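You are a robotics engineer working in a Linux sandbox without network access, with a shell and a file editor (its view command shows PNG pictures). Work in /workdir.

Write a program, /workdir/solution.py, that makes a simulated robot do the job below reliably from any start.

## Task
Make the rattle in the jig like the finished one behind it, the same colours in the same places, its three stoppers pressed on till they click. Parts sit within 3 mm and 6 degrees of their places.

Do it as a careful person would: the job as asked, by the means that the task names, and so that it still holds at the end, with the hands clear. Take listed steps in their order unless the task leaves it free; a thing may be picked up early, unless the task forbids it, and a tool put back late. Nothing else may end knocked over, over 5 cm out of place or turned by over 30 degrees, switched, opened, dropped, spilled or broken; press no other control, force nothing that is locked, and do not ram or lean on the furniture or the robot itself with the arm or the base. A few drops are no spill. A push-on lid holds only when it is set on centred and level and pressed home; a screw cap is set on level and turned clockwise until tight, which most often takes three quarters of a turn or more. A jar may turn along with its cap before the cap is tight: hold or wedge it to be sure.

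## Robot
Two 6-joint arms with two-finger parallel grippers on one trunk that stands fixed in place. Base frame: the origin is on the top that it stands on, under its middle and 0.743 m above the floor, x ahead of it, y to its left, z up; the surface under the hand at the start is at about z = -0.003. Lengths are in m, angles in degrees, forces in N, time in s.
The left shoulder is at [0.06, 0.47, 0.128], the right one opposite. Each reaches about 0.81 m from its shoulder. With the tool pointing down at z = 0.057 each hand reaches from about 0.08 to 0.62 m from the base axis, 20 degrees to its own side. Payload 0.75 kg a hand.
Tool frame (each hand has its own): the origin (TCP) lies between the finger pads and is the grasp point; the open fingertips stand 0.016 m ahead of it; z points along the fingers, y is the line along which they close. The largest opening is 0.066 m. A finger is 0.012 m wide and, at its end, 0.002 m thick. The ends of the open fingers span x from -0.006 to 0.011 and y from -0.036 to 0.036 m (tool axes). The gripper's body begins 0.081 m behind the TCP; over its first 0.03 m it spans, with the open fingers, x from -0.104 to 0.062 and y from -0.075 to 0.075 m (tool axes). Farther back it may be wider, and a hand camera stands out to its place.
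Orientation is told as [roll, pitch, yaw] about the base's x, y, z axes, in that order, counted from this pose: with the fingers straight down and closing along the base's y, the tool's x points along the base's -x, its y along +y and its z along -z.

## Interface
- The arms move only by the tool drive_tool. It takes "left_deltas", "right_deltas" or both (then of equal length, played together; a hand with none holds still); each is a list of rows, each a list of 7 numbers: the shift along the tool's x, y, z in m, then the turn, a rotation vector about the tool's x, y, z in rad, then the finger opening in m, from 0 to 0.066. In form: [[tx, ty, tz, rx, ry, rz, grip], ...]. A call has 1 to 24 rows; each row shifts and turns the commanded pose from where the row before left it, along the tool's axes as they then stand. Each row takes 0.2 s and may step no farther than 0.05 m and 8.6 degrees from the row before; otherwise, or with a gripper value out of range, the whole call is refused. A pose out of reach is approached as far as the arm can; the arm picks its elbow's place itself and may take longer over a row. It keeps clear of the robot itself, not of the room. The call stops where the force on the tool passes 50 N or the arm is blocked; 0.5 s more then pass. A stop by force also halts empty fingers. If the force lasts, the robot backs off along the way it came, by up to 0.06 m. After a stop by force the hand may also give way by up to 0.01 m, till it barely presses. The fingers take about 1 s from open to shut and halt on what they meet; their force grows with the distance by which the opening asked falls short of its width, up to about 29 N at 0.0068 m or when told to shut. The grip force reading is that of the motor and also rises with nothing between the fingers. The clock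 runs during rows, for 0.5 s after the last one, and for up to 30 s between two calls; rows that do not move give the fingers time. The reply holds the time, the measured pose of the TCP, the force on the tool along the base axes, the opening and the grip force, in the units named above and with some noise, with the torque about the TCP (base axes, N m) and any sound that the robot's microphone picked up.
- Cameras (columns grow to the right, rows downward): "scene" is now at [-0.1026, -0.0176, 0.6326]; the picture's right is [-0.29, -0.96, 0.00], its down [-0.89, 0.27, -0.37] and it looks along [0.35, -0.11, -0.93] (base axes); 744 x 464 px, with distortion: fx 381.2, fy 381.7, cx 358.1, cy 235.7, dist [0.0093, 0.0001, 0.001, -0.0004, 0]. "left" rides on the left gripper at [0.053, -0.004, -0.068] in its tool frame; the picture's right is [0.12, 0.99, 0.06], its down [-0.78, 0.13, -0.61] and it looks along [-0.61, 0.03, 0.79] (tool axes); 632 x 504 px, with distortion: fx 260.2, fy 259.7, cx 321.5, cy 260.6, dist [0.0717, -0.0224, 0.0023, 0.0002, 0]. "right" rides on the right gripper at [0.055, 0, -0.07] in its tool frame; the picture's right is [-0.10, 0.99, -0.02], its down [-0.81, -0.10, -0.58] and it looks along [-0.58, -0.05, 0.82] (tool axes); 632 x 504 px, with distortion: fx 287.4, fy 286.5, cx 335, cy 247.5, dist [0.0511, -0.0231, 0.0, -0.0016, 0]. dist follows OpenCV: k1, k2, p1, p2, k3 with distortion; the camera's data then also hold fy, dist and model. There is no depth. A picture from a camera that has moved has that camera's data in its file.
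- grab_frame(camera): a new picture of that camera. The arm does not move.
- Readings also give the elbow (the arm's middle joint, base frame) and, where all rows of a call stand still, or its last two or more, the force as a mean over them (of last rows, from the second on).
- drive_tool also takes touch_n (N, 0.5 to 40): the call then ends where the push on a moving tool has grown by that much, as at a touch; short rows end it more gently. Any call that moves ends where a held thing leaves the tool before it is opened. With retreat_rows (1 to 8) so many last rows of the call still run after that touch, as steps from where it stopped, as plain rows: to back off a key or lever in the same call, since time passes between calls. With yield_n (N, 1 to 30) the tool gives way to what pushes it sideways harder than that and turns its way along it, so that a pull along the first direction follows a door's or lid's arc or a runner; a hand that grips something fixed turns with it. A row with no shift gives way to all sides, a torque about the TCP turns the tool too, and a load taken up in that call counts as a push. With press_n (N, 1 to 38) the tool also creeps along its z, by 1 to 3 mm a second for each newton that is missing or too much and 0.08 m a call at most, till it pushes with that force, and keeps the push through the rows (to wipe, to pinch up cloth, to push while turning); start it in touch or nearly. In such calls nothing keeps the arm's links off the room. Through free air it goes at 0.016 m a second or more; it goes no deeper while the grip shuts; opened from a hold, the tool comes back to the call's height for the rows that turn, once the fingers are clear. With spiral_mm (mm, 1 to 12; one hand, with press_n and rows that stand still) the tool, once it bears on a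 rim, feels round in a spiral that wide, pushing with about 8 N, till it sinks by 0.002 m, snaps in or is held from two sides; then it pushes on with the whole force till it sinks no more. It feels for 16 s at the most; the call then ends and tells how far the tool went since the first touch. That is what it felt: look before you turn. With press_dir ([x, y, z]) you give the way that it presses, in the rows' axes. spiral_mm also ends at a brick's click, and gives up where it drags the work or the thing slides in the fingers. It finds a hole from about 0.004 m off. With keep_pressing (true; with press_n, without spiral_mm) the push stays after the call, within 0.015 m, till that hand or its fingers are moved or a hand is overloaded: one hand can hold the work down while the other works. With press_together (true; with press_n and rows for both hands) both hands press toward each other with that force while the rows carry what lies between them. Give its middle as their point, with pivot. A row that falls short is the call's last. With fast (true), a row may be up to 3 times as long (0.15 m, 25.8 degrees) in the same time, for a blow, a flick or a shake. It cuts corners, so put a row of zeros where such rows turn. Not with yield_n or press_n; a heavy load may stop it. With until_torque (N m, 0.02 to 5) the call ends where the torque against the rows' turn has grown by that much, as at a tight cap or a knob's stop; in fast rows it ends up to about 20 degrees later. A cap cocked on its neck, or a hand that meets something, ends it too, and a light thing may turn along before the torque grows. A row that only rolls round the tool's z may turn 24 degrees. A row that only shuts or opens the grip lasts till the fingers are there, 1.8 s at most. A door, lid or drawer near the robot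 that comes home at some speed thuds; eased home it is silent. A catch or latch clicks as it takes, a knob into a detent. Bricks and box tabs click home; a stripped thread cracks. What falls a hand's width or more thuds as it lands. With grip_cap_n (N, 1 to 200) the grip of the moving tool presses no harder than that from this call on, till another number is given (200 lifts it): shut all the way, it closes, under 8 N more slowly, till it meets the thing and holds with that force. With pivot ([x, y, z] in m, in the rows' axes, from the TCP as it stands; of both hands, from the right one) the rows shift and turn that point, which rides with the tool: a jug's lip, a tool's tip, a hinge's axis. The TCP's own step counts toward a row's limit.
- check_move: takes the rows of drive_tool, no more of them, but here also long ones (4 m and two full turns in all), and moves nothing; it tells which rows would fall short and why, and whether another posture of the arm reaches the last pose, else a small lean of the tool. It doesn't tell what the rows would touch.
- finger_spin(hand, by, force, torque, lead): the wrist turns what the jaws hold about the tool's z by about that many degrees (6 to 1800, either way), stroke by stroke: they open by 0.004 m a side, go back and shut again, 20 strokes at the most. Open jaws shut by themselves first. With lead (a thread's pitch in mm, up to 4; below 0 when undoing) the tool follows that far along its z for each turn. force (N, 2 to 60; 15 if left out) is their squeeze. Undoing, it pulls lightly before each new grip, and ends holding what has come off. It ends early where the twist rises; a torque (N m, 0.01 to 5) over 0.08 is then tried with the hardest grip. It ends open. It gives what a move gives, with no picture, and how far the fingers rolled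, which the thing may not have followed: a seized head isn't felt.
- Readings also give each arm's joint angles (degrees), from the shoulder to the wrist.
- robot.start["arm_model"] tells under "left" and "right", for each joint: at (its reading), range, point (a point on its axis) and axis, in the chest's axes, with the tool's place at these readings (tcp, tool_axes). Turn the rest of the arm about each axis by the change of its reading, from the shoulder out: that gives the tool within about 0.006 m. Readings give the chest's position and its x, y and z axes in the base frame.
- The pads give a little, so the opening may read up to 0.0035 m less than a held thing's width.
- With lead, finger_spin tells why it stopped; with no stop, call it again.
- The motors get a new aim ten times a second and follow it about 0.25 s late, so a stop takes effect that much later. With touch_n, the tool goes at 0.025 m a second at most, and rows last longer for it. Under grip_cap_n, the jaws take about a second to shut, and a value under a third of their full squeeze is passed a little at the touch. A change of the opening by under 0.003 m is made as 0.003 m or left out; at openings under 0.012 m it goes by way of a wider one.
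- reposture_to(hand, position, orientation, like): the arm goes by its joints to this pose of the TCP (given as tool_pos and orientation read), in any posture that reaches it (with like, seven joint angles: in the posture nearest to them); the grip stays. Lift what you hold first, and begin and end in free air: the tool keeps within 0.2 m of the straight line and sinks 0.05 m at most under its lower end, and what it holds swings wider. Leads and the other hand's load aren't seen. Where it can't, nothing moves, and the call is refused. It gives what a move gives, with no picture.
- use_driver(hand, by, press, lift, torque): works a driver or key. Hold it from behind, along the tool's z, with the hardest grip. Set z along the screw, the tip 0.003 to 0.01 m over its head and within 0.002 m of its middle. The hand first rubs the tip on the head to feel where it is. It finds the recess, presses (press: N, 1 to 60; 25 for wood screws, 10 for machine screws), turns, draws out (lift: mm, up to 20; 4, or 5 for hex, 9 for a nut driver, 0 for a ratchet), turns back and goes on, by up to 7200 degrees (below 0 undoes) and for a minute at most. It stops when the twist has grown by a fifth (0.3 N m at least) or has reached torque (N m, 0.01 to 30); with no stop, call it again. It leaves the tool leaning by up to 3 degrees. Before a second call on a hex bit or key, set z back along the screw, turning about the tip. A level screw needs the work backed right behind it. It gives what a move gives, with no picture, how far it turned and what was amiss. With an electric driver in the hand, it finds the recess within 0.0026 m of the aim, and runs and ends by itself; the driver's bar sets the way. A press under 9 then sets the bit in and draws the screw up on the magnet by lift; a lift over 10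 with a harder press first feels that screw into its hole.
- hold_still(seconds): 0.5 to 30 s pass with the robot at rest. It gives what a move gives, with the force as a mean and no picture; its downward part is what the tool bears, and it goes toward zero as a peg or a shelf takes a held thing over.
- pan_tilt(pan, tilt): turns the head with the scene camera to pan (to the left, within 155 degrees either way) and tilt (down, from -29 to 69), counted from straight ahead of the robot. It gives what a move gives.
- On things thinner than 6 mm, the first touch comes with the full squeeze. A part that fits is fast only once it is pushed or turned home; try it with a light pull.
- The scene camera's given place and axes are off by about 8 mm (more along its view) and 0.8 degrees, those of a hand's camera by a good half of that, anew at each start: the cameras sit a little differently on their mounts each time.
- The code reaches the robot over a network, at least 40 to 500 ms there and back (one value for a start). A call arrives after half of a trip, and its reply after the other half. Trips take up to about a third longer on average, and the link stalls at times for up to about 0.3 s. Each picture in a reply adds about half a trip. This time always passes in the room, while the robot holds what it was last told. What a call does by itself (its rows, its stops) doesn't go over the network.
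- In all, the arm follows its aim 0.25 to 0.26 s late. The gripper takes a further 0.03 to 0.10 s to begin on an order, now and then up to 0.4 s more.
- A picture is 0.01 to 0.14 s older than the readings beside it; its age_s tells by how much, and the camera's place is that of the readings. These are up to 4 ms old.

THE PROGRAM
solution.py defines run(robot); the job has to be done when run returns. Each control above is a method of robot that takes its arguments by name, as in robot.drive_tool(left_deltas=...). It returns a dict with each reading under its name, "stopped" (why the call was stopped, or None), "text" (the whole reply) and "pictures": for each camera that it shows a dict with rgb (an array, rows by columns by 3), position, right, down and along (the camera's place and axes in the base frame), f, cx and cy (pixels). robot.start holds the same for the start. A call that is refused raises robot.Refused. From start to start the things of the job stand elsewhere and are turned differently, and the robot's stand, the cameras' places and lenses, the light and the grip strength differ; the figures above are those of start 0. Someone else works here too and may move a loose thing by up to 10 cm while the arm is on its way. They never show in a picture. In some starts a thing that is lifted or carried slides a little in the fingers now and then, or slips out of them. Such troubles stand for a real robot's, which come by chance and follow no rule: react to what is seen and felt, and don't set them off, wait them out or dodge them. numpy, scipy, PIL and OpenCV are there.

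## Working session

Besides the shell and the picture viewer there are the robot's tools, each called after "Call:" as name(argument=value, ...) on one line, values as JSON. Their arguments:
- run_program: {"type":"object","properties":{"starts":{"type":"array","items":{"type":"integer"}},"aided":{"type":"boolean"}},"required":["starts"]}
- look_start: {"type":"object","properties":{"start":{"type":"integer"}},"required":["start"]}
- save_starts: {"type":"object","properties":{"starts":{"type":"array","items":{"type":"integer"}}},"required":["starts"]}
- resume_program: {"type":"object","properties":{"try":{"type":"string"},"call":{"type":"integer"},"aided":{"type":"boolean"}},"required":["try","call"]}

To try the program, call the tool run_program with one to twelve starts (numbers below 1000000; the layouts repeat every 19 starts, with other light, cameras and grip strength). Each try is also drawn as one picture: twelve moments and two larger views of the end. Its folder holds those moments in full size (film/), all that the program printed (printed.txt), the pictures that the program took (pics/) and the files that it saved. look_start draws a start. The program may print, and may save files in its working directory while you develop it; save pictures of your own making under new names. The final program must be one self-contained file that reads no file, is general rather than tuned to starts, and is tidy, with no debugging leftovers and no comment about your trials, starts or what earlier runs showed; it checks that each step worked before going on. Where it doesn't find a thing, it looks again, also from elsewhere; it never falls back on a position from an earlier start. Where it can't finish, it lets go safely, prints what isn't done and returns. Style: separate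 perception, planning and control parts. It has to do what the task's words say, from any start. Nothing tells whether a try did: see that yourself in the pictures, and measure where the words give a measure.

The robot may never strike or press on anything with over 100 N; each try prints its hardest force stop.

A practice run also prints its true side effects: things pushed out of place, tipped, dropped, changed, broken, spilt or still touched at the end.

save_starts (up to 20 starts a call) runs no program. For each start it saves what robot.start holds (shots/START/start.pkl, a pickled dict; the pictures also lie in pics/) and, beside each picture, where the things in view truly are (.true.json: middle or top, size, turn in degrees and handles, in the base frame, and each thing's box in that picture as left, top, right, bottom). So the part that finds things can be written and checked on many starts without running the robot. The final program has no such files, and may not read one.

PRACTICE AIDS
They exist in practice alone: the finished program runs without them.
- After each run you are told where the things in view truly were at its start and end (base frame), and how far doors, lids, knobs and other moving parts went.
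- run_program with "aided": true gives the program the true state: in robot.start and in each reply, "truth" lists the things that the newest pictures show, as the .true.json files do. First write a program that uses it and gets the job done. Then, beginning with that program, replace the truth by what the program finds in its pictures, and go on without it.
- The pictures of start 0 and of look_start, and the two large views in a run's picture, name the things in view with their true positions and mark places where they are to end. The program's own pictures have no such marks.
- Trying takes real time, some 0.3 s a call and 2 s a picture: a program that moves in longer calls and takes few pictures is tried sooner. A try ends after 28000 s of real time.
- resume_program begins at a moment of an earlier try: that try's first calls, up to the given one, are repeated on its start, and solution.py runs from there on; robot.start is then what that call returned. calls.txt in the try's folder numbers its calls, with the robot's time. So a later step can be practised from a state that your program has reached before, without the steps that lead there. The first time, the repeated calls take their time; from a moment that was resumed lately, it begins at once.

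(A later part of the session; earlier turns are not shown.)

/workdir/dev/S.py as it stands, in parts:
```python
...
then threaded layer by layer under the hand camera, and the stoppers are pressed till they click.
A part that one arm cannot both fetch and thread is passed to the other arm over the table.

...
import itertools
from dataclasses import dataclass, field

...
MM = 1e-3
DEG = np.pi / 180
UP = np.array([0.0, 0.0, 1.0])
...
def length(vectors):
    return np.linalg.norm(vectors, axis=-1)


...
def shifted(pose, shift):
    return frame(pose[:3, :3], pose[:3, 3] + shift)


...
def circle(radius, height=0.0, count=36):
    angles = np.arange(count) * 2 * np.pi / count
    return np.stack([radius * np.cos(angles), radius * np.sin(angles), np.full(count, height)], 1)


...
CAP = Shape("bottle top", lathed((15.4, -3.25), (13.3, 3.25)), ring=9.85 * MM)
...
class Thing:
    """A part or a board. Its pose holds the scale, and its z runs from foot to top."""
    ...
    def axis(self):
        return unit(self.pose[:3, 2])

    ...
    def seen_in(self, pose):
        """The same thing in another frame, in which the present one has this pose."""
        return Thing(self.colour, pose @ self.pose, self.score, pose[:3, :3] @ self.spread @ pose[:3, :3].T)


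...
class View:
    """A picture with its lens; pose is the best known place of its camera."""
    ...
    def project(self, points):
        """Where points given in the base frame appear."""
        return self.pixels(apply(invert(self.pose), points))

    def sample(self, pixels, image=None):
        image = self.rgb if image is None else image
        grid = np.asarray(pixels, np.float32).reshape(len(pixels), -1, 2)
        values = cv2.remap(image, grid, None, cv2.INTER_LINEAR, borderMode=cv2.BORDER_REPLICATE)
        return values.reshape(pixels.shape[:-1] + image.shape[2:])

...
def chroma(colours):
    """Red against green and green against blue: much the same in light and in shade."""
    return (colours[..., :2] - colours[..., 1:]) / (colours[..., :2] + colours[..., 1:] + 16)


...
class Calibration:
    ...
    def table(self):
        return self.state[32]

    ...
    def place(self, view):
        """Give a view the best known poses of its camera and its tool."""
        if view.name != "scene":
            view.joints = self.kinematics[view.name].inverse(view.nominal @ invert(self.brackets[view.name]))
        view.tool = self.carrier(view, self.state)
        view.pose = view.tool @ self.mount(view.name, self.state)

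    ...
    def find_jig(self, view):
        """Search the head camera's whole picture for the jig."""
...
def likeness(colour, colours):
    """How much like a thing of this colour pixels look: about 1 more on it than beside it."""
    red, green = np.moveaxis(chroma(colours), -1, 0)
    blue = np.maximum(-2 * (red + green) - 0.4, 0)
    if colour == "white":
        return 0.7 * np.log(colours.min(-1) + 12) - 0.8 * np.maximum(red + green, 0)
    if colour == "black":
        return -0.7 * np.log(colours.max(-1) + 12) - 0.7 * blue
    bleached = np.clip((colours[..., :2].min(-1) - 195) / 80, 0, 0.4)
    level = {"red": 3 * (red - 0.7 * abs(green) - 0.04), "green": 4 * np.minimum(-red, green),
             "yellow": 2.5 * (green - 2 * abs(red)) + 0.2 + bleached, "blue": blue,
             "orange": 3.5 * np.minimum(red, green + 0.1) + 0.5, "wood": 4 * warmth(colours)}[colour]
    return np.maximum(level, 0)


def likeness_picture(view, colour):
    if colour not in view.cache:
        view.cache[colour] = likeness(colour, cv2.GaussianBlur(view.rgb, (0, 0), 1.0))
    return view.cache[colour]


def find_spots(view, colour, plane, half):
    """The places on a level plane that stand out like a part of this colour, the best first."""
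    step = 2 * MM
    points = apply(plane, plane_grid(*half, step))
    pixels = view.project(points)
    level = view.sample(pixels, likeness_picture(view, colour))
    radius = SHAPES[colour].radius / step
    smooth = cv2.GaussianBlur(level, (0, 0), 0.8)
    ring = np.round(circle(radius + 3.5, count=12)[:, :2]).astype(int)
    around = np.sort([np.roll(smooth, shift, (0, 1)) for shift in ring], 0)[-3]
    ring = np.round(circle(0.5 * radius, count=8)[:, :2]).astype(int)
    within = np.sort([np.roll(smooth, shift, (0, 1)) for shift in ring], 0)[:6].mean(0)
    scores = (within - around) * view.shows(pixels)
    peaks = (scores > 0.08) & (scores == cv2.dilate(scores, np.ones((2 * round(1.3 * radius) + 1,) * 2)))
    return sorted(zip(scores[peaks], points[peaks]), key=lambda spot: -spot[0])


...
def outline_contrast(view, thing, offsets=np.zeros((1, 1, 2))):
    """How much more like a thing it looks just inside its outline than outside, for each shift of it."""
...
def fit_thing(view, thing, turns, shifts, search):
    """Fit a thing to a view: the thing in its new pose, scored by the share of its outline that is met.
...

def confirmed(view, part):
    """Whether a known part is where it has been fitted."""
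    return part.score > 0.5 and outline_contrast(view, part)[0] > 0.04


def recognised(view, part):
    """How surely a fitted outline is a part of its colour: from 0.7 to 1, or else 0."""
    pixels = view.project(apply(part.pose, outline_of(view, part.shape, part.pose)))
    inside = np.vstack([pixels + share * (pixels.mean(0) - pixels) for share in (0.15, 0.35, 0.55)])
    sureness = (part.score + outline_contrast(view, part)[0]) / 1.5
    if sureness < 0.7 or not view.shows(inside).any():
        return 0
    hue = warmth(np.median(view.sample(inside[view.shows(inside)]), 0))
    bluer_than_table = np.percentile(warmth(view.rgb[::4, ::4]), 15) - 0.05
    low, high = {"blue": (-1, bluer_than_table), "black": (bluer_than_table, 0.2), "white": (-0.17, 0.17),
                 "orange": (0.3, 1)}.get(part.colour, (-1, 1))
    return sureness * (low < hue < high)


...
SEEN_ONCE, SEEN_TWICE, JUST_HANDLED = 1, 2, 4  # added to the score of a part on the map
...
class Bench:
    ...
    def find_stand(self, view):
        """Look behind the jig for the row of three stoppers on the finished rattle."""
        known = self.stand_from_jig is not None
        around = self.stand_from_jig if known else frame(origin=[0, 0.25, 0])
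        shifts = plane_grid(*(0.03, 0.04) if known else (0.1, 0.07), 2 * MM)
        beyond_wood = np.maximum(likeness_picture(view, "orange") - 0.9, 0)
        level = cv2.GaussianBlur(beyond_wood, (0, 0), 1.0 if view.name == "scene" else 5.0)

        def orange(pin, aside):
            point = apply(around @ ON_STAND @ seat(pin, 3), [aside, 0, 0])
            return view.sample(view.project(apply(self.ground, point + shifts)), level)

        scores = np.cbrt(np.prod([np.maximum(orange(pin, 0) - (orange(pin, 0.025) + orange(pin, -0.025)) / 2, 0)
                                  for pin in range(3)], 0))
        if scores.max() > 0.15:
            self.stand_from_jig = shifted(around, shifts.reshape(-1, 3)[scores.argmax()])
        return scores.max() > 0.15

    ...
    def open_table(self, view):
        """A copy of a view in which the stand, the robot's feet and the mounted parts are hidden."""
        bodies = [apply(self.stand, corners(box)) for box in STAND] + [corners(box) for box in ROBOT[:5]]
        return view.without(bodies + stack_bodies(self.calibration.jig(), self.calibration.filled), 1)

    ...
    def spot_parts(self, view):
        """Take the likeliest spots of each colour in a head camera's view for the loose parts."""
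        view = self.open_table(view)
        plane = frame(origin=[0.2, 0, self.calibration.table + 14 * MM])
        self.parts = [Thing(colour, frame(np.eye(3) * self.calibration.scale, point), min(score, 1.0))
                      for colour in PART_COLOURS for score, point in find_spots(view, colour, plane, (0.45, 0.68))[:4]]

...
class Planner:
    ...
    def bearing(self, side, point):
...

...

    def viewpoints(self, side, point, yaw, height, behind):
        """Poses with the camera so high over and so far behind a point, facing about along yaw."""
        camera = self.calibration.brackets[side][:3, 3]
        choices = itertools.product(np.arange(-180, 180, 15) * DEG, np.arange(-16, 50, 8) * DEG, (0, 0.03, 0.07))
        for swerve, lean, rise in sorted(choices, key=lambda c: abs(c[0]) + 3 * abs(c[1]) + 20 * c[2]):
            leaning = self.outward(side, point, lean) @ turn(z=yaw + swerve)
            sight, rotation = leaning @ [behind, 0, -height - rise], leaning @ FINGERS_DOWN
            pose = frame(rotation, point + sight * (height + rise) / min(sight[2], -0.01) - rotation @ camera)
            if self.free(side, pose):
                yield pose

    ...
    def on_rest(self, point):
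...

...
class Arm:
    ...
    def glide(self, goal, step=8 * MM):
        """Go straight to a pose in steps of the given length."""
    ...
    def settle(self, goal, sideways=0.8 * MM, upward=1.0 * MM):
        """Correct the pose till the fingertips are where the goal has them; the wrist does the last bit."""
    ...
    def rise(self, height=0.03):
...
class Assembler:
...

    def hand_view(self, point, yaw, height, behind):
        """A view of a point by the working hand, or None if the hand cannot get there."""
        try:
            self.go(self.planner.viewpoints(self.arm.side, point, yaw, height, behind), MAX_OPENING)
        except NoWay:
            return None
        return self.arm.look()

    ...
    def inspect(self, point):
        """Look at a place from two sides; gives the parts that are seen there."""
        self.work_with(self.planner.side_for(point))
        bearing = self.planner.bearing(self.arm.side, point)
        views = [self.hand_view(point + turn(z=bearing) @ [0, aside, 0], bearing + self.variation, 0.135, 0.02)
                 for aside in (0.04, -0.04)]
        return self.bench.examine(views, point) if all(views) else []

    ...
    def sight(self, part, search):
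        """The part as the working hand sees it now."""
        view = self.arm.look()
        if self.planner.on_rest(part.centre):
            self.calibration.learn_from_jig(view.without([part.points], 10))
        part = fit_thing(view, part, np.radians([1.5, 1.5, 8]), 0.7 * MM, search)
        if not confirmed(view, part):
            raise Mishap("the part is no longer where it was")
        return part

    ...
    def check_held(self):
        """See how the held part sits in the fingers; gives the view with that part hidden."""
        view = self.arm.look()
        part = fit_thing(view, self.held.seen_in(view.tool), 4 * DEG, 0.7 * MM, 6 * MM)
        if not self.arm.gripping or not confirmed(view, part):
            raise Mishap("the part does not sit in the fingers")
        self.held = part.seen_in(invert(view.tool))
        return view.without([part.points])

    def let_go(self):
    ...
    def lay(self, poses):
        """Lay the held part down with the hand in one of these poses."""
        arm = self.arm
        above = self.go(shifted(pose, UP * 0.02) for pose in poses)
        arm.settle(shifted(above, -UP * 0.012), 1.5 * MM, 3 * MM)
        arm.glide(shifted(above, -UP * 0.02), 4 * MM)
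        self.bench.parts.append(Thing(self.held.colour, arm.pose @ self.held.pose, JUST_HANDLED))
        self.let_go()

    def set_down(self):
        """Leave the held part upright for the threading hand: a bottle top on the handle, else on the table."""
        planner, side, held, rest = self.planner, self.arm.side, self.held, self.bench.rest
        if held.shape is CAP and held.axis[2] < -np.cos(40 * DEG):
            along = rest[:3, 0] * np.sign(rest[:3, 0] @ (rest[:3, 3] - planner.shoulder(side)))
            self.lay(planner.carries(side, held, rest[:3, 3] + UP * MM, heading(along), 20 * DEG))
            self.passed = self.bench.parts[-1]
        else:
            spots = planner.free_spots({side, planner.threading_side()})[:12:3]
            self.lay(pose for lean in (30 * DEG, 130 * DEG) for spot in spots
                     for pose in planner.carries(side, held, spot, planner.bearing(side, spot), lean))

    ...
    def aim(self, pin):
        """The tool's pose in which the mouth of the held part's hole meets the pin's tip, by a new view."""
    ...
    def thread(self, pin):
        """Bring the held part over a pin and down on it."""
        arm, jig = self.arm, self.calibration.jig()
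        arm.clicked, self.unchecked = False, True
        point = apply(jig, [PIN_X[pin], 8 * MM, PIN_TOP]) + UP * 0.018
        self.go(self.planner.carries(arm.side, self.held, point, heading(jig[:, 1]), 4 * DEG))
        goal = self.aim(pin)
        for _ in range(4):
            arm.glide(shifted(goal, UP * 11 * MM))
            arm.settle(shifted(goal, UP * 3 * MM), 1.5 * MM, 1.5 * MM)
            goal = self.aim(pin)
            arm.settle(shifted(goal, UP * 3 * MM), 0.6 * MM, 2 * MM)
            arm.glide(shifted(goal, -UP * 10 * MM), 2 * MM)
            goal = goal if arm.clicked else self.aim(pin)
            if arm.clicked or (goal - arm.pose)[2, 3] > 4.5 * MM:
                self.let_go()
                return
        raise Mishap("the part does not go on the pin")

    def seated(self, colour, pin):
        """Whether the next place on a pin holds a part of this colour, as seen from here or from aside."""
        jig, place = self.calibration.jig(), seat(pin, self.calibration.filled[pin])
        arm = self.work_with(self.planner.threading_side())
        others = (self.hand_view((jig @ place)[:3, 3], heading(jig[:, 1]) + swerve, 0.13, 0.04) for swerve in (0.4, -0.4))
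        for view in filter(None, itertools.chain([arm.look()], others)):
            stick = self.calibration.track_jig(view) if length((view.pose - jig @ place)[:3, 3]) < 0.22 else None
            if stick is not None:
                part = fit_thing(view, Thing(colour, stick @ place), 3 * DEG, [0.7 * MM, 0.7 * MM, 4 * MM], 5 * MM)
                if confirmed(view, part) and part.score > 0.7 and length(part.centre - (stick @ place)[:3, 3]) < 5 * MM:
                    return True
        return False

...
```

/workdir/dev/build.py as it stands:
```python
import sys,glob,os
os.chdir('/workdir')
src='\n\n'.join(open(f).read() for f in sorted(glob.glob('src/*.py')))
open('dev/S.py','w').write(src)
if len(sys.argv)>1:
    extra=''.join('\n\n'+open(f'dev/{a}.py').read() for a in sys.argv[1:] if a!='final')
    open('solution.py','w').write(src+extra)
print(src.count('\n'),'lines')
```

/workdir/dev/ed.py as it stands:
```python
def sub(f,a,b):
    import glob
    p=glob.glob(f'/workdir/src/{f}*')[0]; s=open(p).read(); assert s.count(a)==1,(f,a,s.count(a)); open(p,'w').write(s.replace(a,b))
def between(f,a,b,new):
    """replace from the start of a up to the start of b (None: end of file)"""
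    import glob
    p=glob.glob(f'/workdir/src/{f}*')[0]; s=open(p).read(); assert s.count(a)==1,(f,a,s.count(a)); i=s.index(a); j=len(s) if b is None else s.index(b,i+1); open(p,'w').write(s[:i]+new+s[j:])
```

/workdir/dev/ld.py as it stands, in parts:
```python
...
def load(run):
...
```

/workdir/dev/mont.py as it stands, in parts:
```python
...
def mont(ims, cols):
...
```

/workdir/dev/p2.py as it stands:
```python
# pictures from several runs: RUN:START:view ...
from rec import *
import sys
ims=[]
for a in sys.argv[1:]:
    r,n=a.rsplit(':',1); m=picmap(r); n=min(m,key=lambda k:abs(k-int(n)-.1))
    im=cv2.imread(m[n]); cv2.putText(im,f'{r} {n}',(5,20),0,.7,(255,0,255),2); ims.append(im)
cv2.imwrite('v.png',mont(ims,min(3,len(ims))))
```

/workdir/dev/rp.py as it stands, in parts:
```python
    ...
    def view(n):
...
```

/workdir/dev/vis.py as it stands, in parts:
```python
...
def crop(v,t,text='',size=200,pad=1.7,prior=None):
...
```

```bash
cd /workdir/dev && python3 - <<'E'
from ed import *
sub('34','3.5 * np.minimum(red, green + 0.1) + 0.5','3.5 * np.minimum(red, 2 * green - red + 0.15) + 0.5')
between('34','def confirmed(','def recognised(','''def refit(view, part, turns, shifts, search):
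    """A known part fitted anew, where it is expected or a little way off, or None. In the shade, white looks dark."""
    best = Thing(part.colour, part.pose)
    for look, span in itertools.product([part.colour] + ["black"] * (part.colour == "white"), (search, 0)):
        found = fit_thing(view, replace(part, colour=look), turns, shifts, span)
        if found.score > best.score and outline_contrast(view, found)[0] > 0.04:
            best = replace(found, colour=part.colour)
        if best.score > 0.85:
            break
    return best if best.score > 0.5 else None


''')
sub('10','import dataclass, field','import dataclass, field, replace')
sub('10','A part that one arm cannot both fetch and thread is passed to the other arm over the table.','A bottle top that one arm cannot both fetch and thread changes hands on the rattle\'s handle.')
sub('40','''    def viewpoints(self, side, point, yaw, height, behind):
        """Poses with the camera so high over and so far behind a point, facing about along yaw."""''','''    def viewpoints(self, side, point, yaw, height, behind, aside):
        """Poses with the camera so high over a point, and so far behind and beside it, facing about along yaw."""''')
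sub('40','[behind, 0, -height - rise]','[behind, aside, -height - rise]')
sub('60','def hand_view(self, point, yaw, height, behind):','def hand_view(self, point, yaw, height, behind, aside=0.0):')
sub('60','point, yaw, height, behind), MAX','point, yaw, height, behind, aside), MAX')
between('60','        bearing = self.planner.bearing(self.arm.side, point)\n','        return self.bench.examine','''        yaw = self.planner.bearing(self.arm.side, point) + self.variation
        views = [self.hand_view(point, yaw, 0.135, 0.028, aside) for aside in (-0.03, 0.03)]
''')
sub('60','''        part = fit_thing(view, part, np.radians([1.5, 1.5, 8]), 0.7 * MM, search)
        if not confirmed(view, part):''','''        part = refit(view, part, np.radians([2, 2, 8]), 1.2 * MM, search)
        if part is None:''')
sub('60','''        part = fit_thing(view, self.held.seen_in(view.tool), 4 * DEG, 0.7 * MM, 6 * MM)
        if not self.arm.gripping or not confirmed(view, part):''','''        part = refit(view, self.held.seen_in(view.tool), 4 * DEG, 0.7 * MM, 6 * MM)
        if part is None or not self.arm.gripping:''')
sub('60','''                part = fit_thing(view, Thing(colour, stick @ place), 3 * DEG, [0.7 * MM, 0.7 * MM, 4 * MM], 5 * MM)
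                if confirmed(view, part) and part.score''','''                part = refit(view, Thing(colour, stick @ place), 3 * DEG, [0.7 * MM, 0.7 * MM, 4 * MM], 5 * MM)
                if part and part.score''')
E
python3 build.py; cat > t27.py <<'E'
from rec import *
H=pickle.load(open('hard.pkl','rb')); ims=[]
for r,v,p,s in H:
    v.cache={}
    if p.shape is CAP: p.spread=np.eye(3)*9e-6
    t=refit(v,p,np.radians([2,2,8]) if p.shape is CAP else 4*DEG,.7*MM,s*MM) or p; ims.append(crop(v,t,f'{r} {t.score:.2f} c{outline_contrast(v,t)[0]:.2f}',300,prior=p))
    print(r,v.n,p.colour,((t.centre-p.centre)*1e3).round(1),round(t.score,2))
cv2.imwrite('v.png',mont(ims,5))
E
python3 t27.py; python3 t20.py 0 1 2 3 6 7 10 13 15 20 23 25 29 33 37; cd ..; python3 dev/lg.py 21:3 68 77 '>check|>go|>sight' | cut -c1-200
```

```text
1733 lines
21:1 59 red [ 0.5  2.4 -6.3] 1.0
21:5 86 red [ 1.1  1.5 -5.2] 0.98
21:9 58 red [-0.1  2.  -5. ] 1.0
21:3 76 red [ 1.5  6.4 -6. ] 1.0
21:11 191 yellow [-0.2  1.7 -5.4] 0.92
21:8 305 yellow [ 0.5  2.9 -4.9] 0.99
21:1 243 white [ 0.4 -1.1 -0.4] 0.93
21:12 208 white [-0.9 -0.3  0.3] 1.0
21:2 223 white [ 0.  -0.5 -0.2] 1.0
21:8 513 orange [0.5 0.2 0.3] 0.83
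0 4 white2 orange- | 1 7 orange3 | 2 8 | 3 7 orange3 | 6 4 | 7 2 black1 | 10 2 black1 blue- | 13 2 | 15 10 white2 black- orange- orange3 orange- | 20 5 orange3 | 23 2 | 25 6 | 29 20 white- orange- orange- | 33 4 red- yellow- yellow- | 37 3 white1 | #68 t134 l n17 [261.9 -30.6 51.6] [2.5, -2.6, -84.8] F [-2.5, 9.0, 3.2] w22.9>30.2/9.9
miss [-2.3 0.5 -3.5] dq*10 [-0.7 3.5 0.4 -3.7 2. 2.6] lag [-1. 4. 1. -1. -1. 1.]
go -> [269. -15.7 57.1]y-84t[0. -0.4] 0.0s
#69 t135 l n1 [265. -32.5 43.8] [3.1, -3.5, -84.9] F [2.0, -6.0, 5.6] w22.9>30.2/10.0
miss [1. -1.3 0.5] dq*10 [0.5 -0.1 -0.7 -0.2 -3.5 2.8] lag [1. 4. 1. 1. -1. -1.]
#70 t136 l n1 [264.3 -30.8 43.1] [3.0, -3.0, -84.9] F [-4.9, 10.1, 0.7] w22.9>30.2/10.0
miss [0.2 0.4 -0.6] dq*10 [-0.2 0.2 0.8 1.6 -0.5 -0.4] lag [1. 4. 1. -1. 1. 1.]
#71 t137 l n2 [264.2 -32.2 38.2] [2.8, -3.1, -84.5] F [1.7, -4.4, 4.7] w22.9>30.2/9.8
miss [0.2 -1.1 3.] dq*10 [0.4 0.8 -7.4 -1.7 7. -0.8] lag [-1. 4. 1. -1. -1. -1.]
>let_go
#72 t139 l n3 [264.1 -32.5 37.7] [2.8, -3.3, -84.5] F [2.3, -4.0, 5.7] w41.9>42.2/0.0 {'grip_cap_n': 200}
#73 t140 l n4 [263.8 -31.4 57.2] [2.8, -2.9, -84.4] F [-0.1, 1.0, -7.9] w41.9>42.2/0.1
miss [-0.5 1.1 -5.4] dq*10 [-0.3 2.9 5.3 0.8 -4.3 -0.2] lag [-1. -4. -1. -0.5 1. -1.]
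mount -> False 3.4s
>mount red 0
>find red
#74 t145 l n20 [273.3 471. 243.8] [1.4, -4.6, 0.0] F [12.3, -0.7, 5.1] w41.9>42.2/0.0
miss [-2.6 -0.2 4.9] dq*10 [7. -11.8 -1.5 -7.6 2.1 8.] lag [1. -2.2 1. 1. 1. -1.]
go -> [262.6 470.3 239.5]y0t[0. 0.] 0.0s
find -> <red [269. -13.9 30.9] ax[0.2 0. 57.3] q4.00> 0.0s
>pick <red [269. -13.9 30.9] ax[0.2 0. 57.3] q4.00>
>approach <red [269. -13.9 30.9] ax[0.2 0. 57.3] q4.00>
#75 t151 r n20 [268.2 -13. 54.4] [-4.3, 4.5, 101.5] F [1.8, 2.3, 4.5] w44.0>43.9/0.0
miss [-3.3 1.8 -0.8] dq*10 [10.2 2.5 -2.6 -15.5 2.3 8.5] lag [1. 3.9 1. -1. -1. -1.]
go -> [268.6 -11.2 62.4]y-264t[0. 0.] 0.0s
approach -> <grasp [268.6 -11.2 40.4]y-264t[0. 0.] w44 c2.8> 0.8s
learn_from_jig view76 -> [276.5 -74.5 0.6]y-84t[-0. -0.] 145/157 wob[ 0.9 0.8 -0. 0.4 0.2 -0.] tab0.6 s0.974 0.1s
fit_thing view76 <red [270.9 -10.1 31.7] ax[-0.2 1.9 57.3] q0.23> 22/96 sw0.05 0.0s
!! sight Mishap('the part is no longer where it was')
>recover
#77 t153 r n3 [268.2 -12.6 53.1] [-4.3, 4.5, 101.5] F [1.4, 2.7, 5.3] w44.0>43.9/0.0 {'grip_cap_n': 200}
```

```bash
cd /workdir/dev && ls ../shots/0 ../shots/0/pics; cat > t29.py <<'E'
from rec import *
import json
ims=[]
for n in range(38):
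    st=pickle.load(open(f'../shots/{n}/start.pkl','rb')); v=View('scene',st['pictures']['scene'])
    f=glob.glob(f'../shots/{n}/**/*scene*.true.json',recursive=True)[0]; T=json.load(open(f)); T=T if isinstance(T,list) else T.get('things')
    g=cv2.GaussianBlur(v.rgb,(0,0),1.0); out=[]
    for t in T:
        if t['name']=='stopper':
            l,tp,r,b=map(int,t['box']); c=chroma(g[max(tp,0):b+1,max(l,0):r+1]).reshape(-1,2)
            if len(c):
                k=np.argsort(-c[:,0])[:15]; m=c[k].mean(0)
                if m[0]>.06: out.append('%.2f,%.2f'%tuple(m))
    if out: print(n,*out,end=' | ')
E
python3 t29.py
```

```text
../shots/0:
pics
start.pkl

../shots/0/pics:
000_left.json
000_left.png
000_left.true.json
000_right.json
000_right.png
000_right.true.json
000_scene.json
000_scene.png
000_scene.true.json
0 0.31,0.54 0.31,0.59 0.32,0.59 | 1 0.23,0.33 0.19,0.18 0.23,0.23 | 2 0.27,0.27 0.29,0.26 0.28,0.29 | 3 0.21,0.29 0.24,0.37 0.25,0.41 | 4 0.24,0.29 0.22,0.30 0.18,0.16 | 5 0.30,0.40 0.30,0.41 0.28,0.36 | 6 0.30,0.31 0.30,0.32 0.31,0.32 | 7 0.28,0.36 0.29,0.40 0.29,0.34 | 8 0.21,0.33 0.24,0.46 0.26,0.48 | 9 0.20,0.33 0.22,0.36 0.17,0.17 | 10 0.29,0.30 0.31,0.31 0.28,0.22 | 11 0.30,0.39 0.29,0.36 0.28,0.28 | 12 0.22,0.28 0.25,0.46 0.25,0.45 | 13 0.26,0.34 0.27,0.35 0.27,0.36 | 14 0.28,0.27 0.31,0.35 0.32,0.41 | 15 0.29,0.29 0.31,0.33 0.26,0.17 | 16 0.25,0.43 0.24,0.40 0.25,0.41 | 17 0.24,0.31 0.25,0.34 0.25,0.32 | 18 0.25,0.41 0.28,0.44 0.28,0.44 | 19 0.25,0.34 0.25,0.32 0.27,0.36 | 20 0.25,0.38 0.23,0.28 0.23,0.28 | 21 0.30,0.53 0.33,0.55 0.33,0.58 | 22 0.25,0.27 0.29,0.39 0.29,0.37 | 23 0.31,0.28 0.32,0.30 0.29,0.20 | 24 0.25,0.31 0.25,0.29 0.24,0.25 | 25 0.22,0.36 0.21,0.34 0.22,0.34 | 26 0.29,0.40 0.31,0.47 | 27 0.23,0.27 0.26,0.46 0.29,0.52 | 28 0.22,0.33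 0.22,0.32 0.18,0.22 | 29 0.25,0.26 0.26,0.30 | 30 0.26,0.39 0.24,0.32 0.22,0.28 | 31 0.21,0.25 0.24,0.32 0.25,0.35 | 32 0.26,0.40 0.27,0.41 0.27,0.43 | 33 0.25,0.33 0.26,0.37 0.27,0.41 | 34 0.21,0.47 0.21,0.48 0.18,0.32 | 35 0.29,0.36 0.29,0.37 0.29,0.37 | 36 0.33,0.31 0.31,0.27 0.32,0.29 | 37 0.31,0.35 0.33,0.36 0.33,0.37 | 
```

```bash
cd /workdir/dev && cat > t30.py <<'E'
from rec import *
import sys
ims=[]
for n in map(int,sys.argv[1:]):
    st=pickle.load(open(f'../shots/{n}/start.pkl','rb'))
    class R: start=st
    j=Assembler(R); v=View('scene',st['pictures']['scene']); j.calibration.place(v)
    j.calibration.find_jig(v); j.bench.find_stand(v); j.bench.spot_parts(v)
    im=v.rgb.astype(np.uint8)[...,::-1].copy(); h=j.bench.open_table(v).hidden; im[h>0]//=2
    for p in j.bench.parts:
        if p.colour=='orange':
            q=tuple(v.project(p.centre).astype(int)); cv2.circle(im,q,9,(255,0,255)); cv2.putText(im,f'{p.score:.2f}',(q[0]+10,q[1]),0,.4,(255,0,255))
    ims.append(im)
cv2.imwrite('v.png',mont(ims,2))
E
python3 t30.py 0 15
```

```text
(no output)
```

View /workdir/dev/v.png

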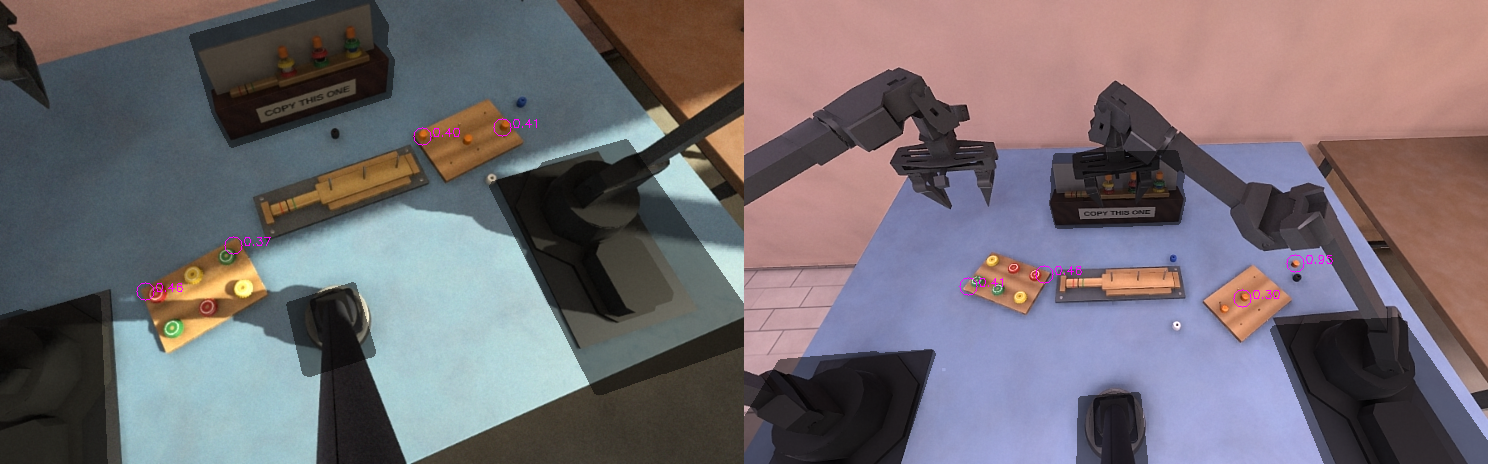

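```bash
cd /workdir/dev && python3 - <<'E'
from ed import *
sub('34','''def find_spots(view''','''def spot_picture(view, colour):
    """A likeness picture to search in: here bare wood is hardly more orange than the table."""
    picture = likeness_picture(view, colour)
    return np.maximum(picture - 0.85, 0) if colour == "orange" else picture


def find_spots(view''')
sub('34','level = view.sample(pixels, likeness_picture(view, colour))','level = view.sample(pixels, spot_picture(view, colour))')
sub('36','''        beyond_wood = np.maximum(likeness_picture(view, "orange") - 0.9, 0)
        level = cv2.GaussianBlur(beyond_wood,''','''        level = cv2.GaussianBlur(spot_picture(view, "orange"),''')
sub('60','''        arm.glide(shifted(above, -UP * 0.02), 4 * MM)
        self.bench.parts.append(Thing(self.held.colour, arm.pose @ self.held.pose, JUST_HANDLED))
''','''        down = shifted(above, -UP * 0.02)
        arm.glide(down, 4 * MM)
        arm.settle(down, 2.5 * MM, 1.5 * MM)
        dropped = shifted(arm.pose @ self.held.pose, UP * (down - arm.pose)[2, 3])
        self.bench.parts.append(Thing(self.held.colour, dropped, JUST_HANDLED, np.eye(3) * (3 * MM) ** 2))
''')
sub('60','rest[:3, 3] + UP * MM, heading','rest[:3, 3], heading')
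sub('60','''        if held.shape is CAP and held.axis[2] < -np.cos(40 * DEG):''','''        taken = any(part.score > SEEN_TWICE and planner.on_rest(part.centre) for part in self.bench.parts)
        if held.shape is CAP and held.axis[2] < -np.cos(40 * DEG) and not taken:''')
sub('60','''            goal = goal if arm.clicked else self.aim(pin)
            if arm.clicked or (goal - arm.pose)[2, 3] > 4.5 * MM:
                self.let_go()
                return
''','''            goal = goal if arm.clicked else self.aim(pin)
            miss = (goal - arm.pose)[:3, 3]
            if arm.clicked or (miss[2] > 4.5 * MM and length(miss[:2]) < 4.5 * MM):
                self.let_go()
                return
            arm.rise(max(miss[2], 0) + 3 * MM)
''')
E
python3 build.py; python3 t20.py 0 1 2 3 6 7 10 13 15 20 23 25 29 33 37; cd ..; python3 dev/lg.py 21:11 156 236 '#|miss|go ->|>go|locate|fit_thing|learn|check_held|held|sight ' | cut -c1-170; grep -h -A4 'aim-pose' runs/02*/log.txt | grep -B3 '>let_go' | grep aim-pose | sed 's/ *aim-pose//; s/  */ /g' | awk '{gsub(/[][]/,""); if ($1*$1+$2*$2>4) printf "%s,%s,%s  ",$1,$2,$3; n++} END {print n}'
```

```text
1744 lines
0 4 white2 | 1 7 | 2 8 | 3 7 | 6 4 | 7 2 black1 | 10 2 black1 blue- | 13 2 | 15 10 white2 black- orange3 orange- | 20 5 | 23 2 | 25 6 | 29 20 white- orange- orange- | 33 4 red- yellow- yellow- | 37 3 white1 | !! pick Mishap('the fingers have not closed squarely on the part')
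>recover
>mount yellow 2
>find yellow
>inspect [298.7 240.2 21.4]
inspect -> [<yellow [298.4 240.4 21.3] ax[0.4 -0.2 57.3] q2.99> <yellow [293.2 302.9 22.2] ax[0.1 0.3 57.3] q2.96> <red [370.3 181.4 22.6] ax[0.5 -0.2 57.3] q2.93>] 1.6s
find -> <yellow [298.4 240.4 21.3] ax[0.4 -0.2 57.3] q4.00> 1.6s
>pick <yellow [298.4 240.4 21.3] ax[0.4 -0.2 57.3] q4.00>
>approach <yellow [298.4 240.4 21.3] ax[0.4 -0.2 57.3] q4.00>
approach -> <grasp [300.9 241.7 30.8]y27t[0. 0.] w45 c0.2> 0.9s
>set_down
>lay
>let_go
mount -> False 2.7s
>mount yellow 2
>find yellow
find -> <yellow [251.8 -8.6 27.7] ax[-0.4 0.6 57.3] q4.00> 0.0s
>pick <yellow [251.8 -8.6 27.7] ax[-0.4 0.6 57.3] q4.00>
>approach <yellow [251.8 -8.6 27.7] ax[-0.4 0.6 57.3] q4.00>
approach -> <grasp [250.7 -5.9 37.2]y-266t[0. 0.] w47 c2.6> 0.9s
>recover
>mount yellow 2
>find yellow
>inspect [251.8 -8.6 27.7]
inspect -> [] 2.0s
>inspect [251.8 -8.6 27.7]
inspect -> [] 2.2s
>inspect [251.8 -8.6 27.7]
inspect -> [<black [371.4 -49.2 7.] ax[0.9 0.1 57.3] q2.99> <blue [340.4 -69.3 7.2] ax[0.1 -0.9 57.3] q2.98>] 2.2s
>inspect [293.2 302.9 22.2]
inspect -> [<green [358.6 307.9 22.5] ax[0.6 -0.3 57.3] q3.00> <yellow [292.9 302.1 21.6] ax[0.8 -0.4 57.3] q2.99> <red [369.1 181.2 23.3] ax[0.2 -0.3 57.3] q2.90>] 2.2s
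find -> <yellow [292.9 302.1 21.6] ax[0.8 -0.4 57.3] q4.00> 8.7s
>pick <yellow [292.9 302.1 21.6] ax[0.8 -0.4 57.3] q4.00>
>approach <yellow [292.9 302.1 21.6] ax[0.8 -0.4 57.3] q4.00>
approach -> <grasp [295.2 300.6 31.1]y-33t[0. 0.] w45 c0.2> 0.9s
>set_down
>lay
>let_go
mount -> False 9.8s
>mount yellow 2
>find yellow
find -> <yellow [250.6 -7.4 29.2] ax[-0.2 0.3 57.3] q4.00> 0.1s
>pick <yellow [250.6 -7.4 29.2] ax[-0.2 0.3 57.3] q4.00>
>approach <yellow [250.6 -7.4 29.2] ax[-0.2 0.3 57.3] q4.00>
approach -> <grasp [250.6 -4.6 38.7]y-266t[0. 0.] w46 c1.9> 0.8s
>recover
>mount yellow 2
>find yellow
>inspect [250.6 -7.4 29.2]
-7.8,-0.3,6.8  151
```

```bash
cd /workdir
python3 dev/build.py dbg && python3 -c "import ast;ast.parse(open('solution.py').read())" && grep -n 'confirmed' src/*
```

```text
1744 lines
```

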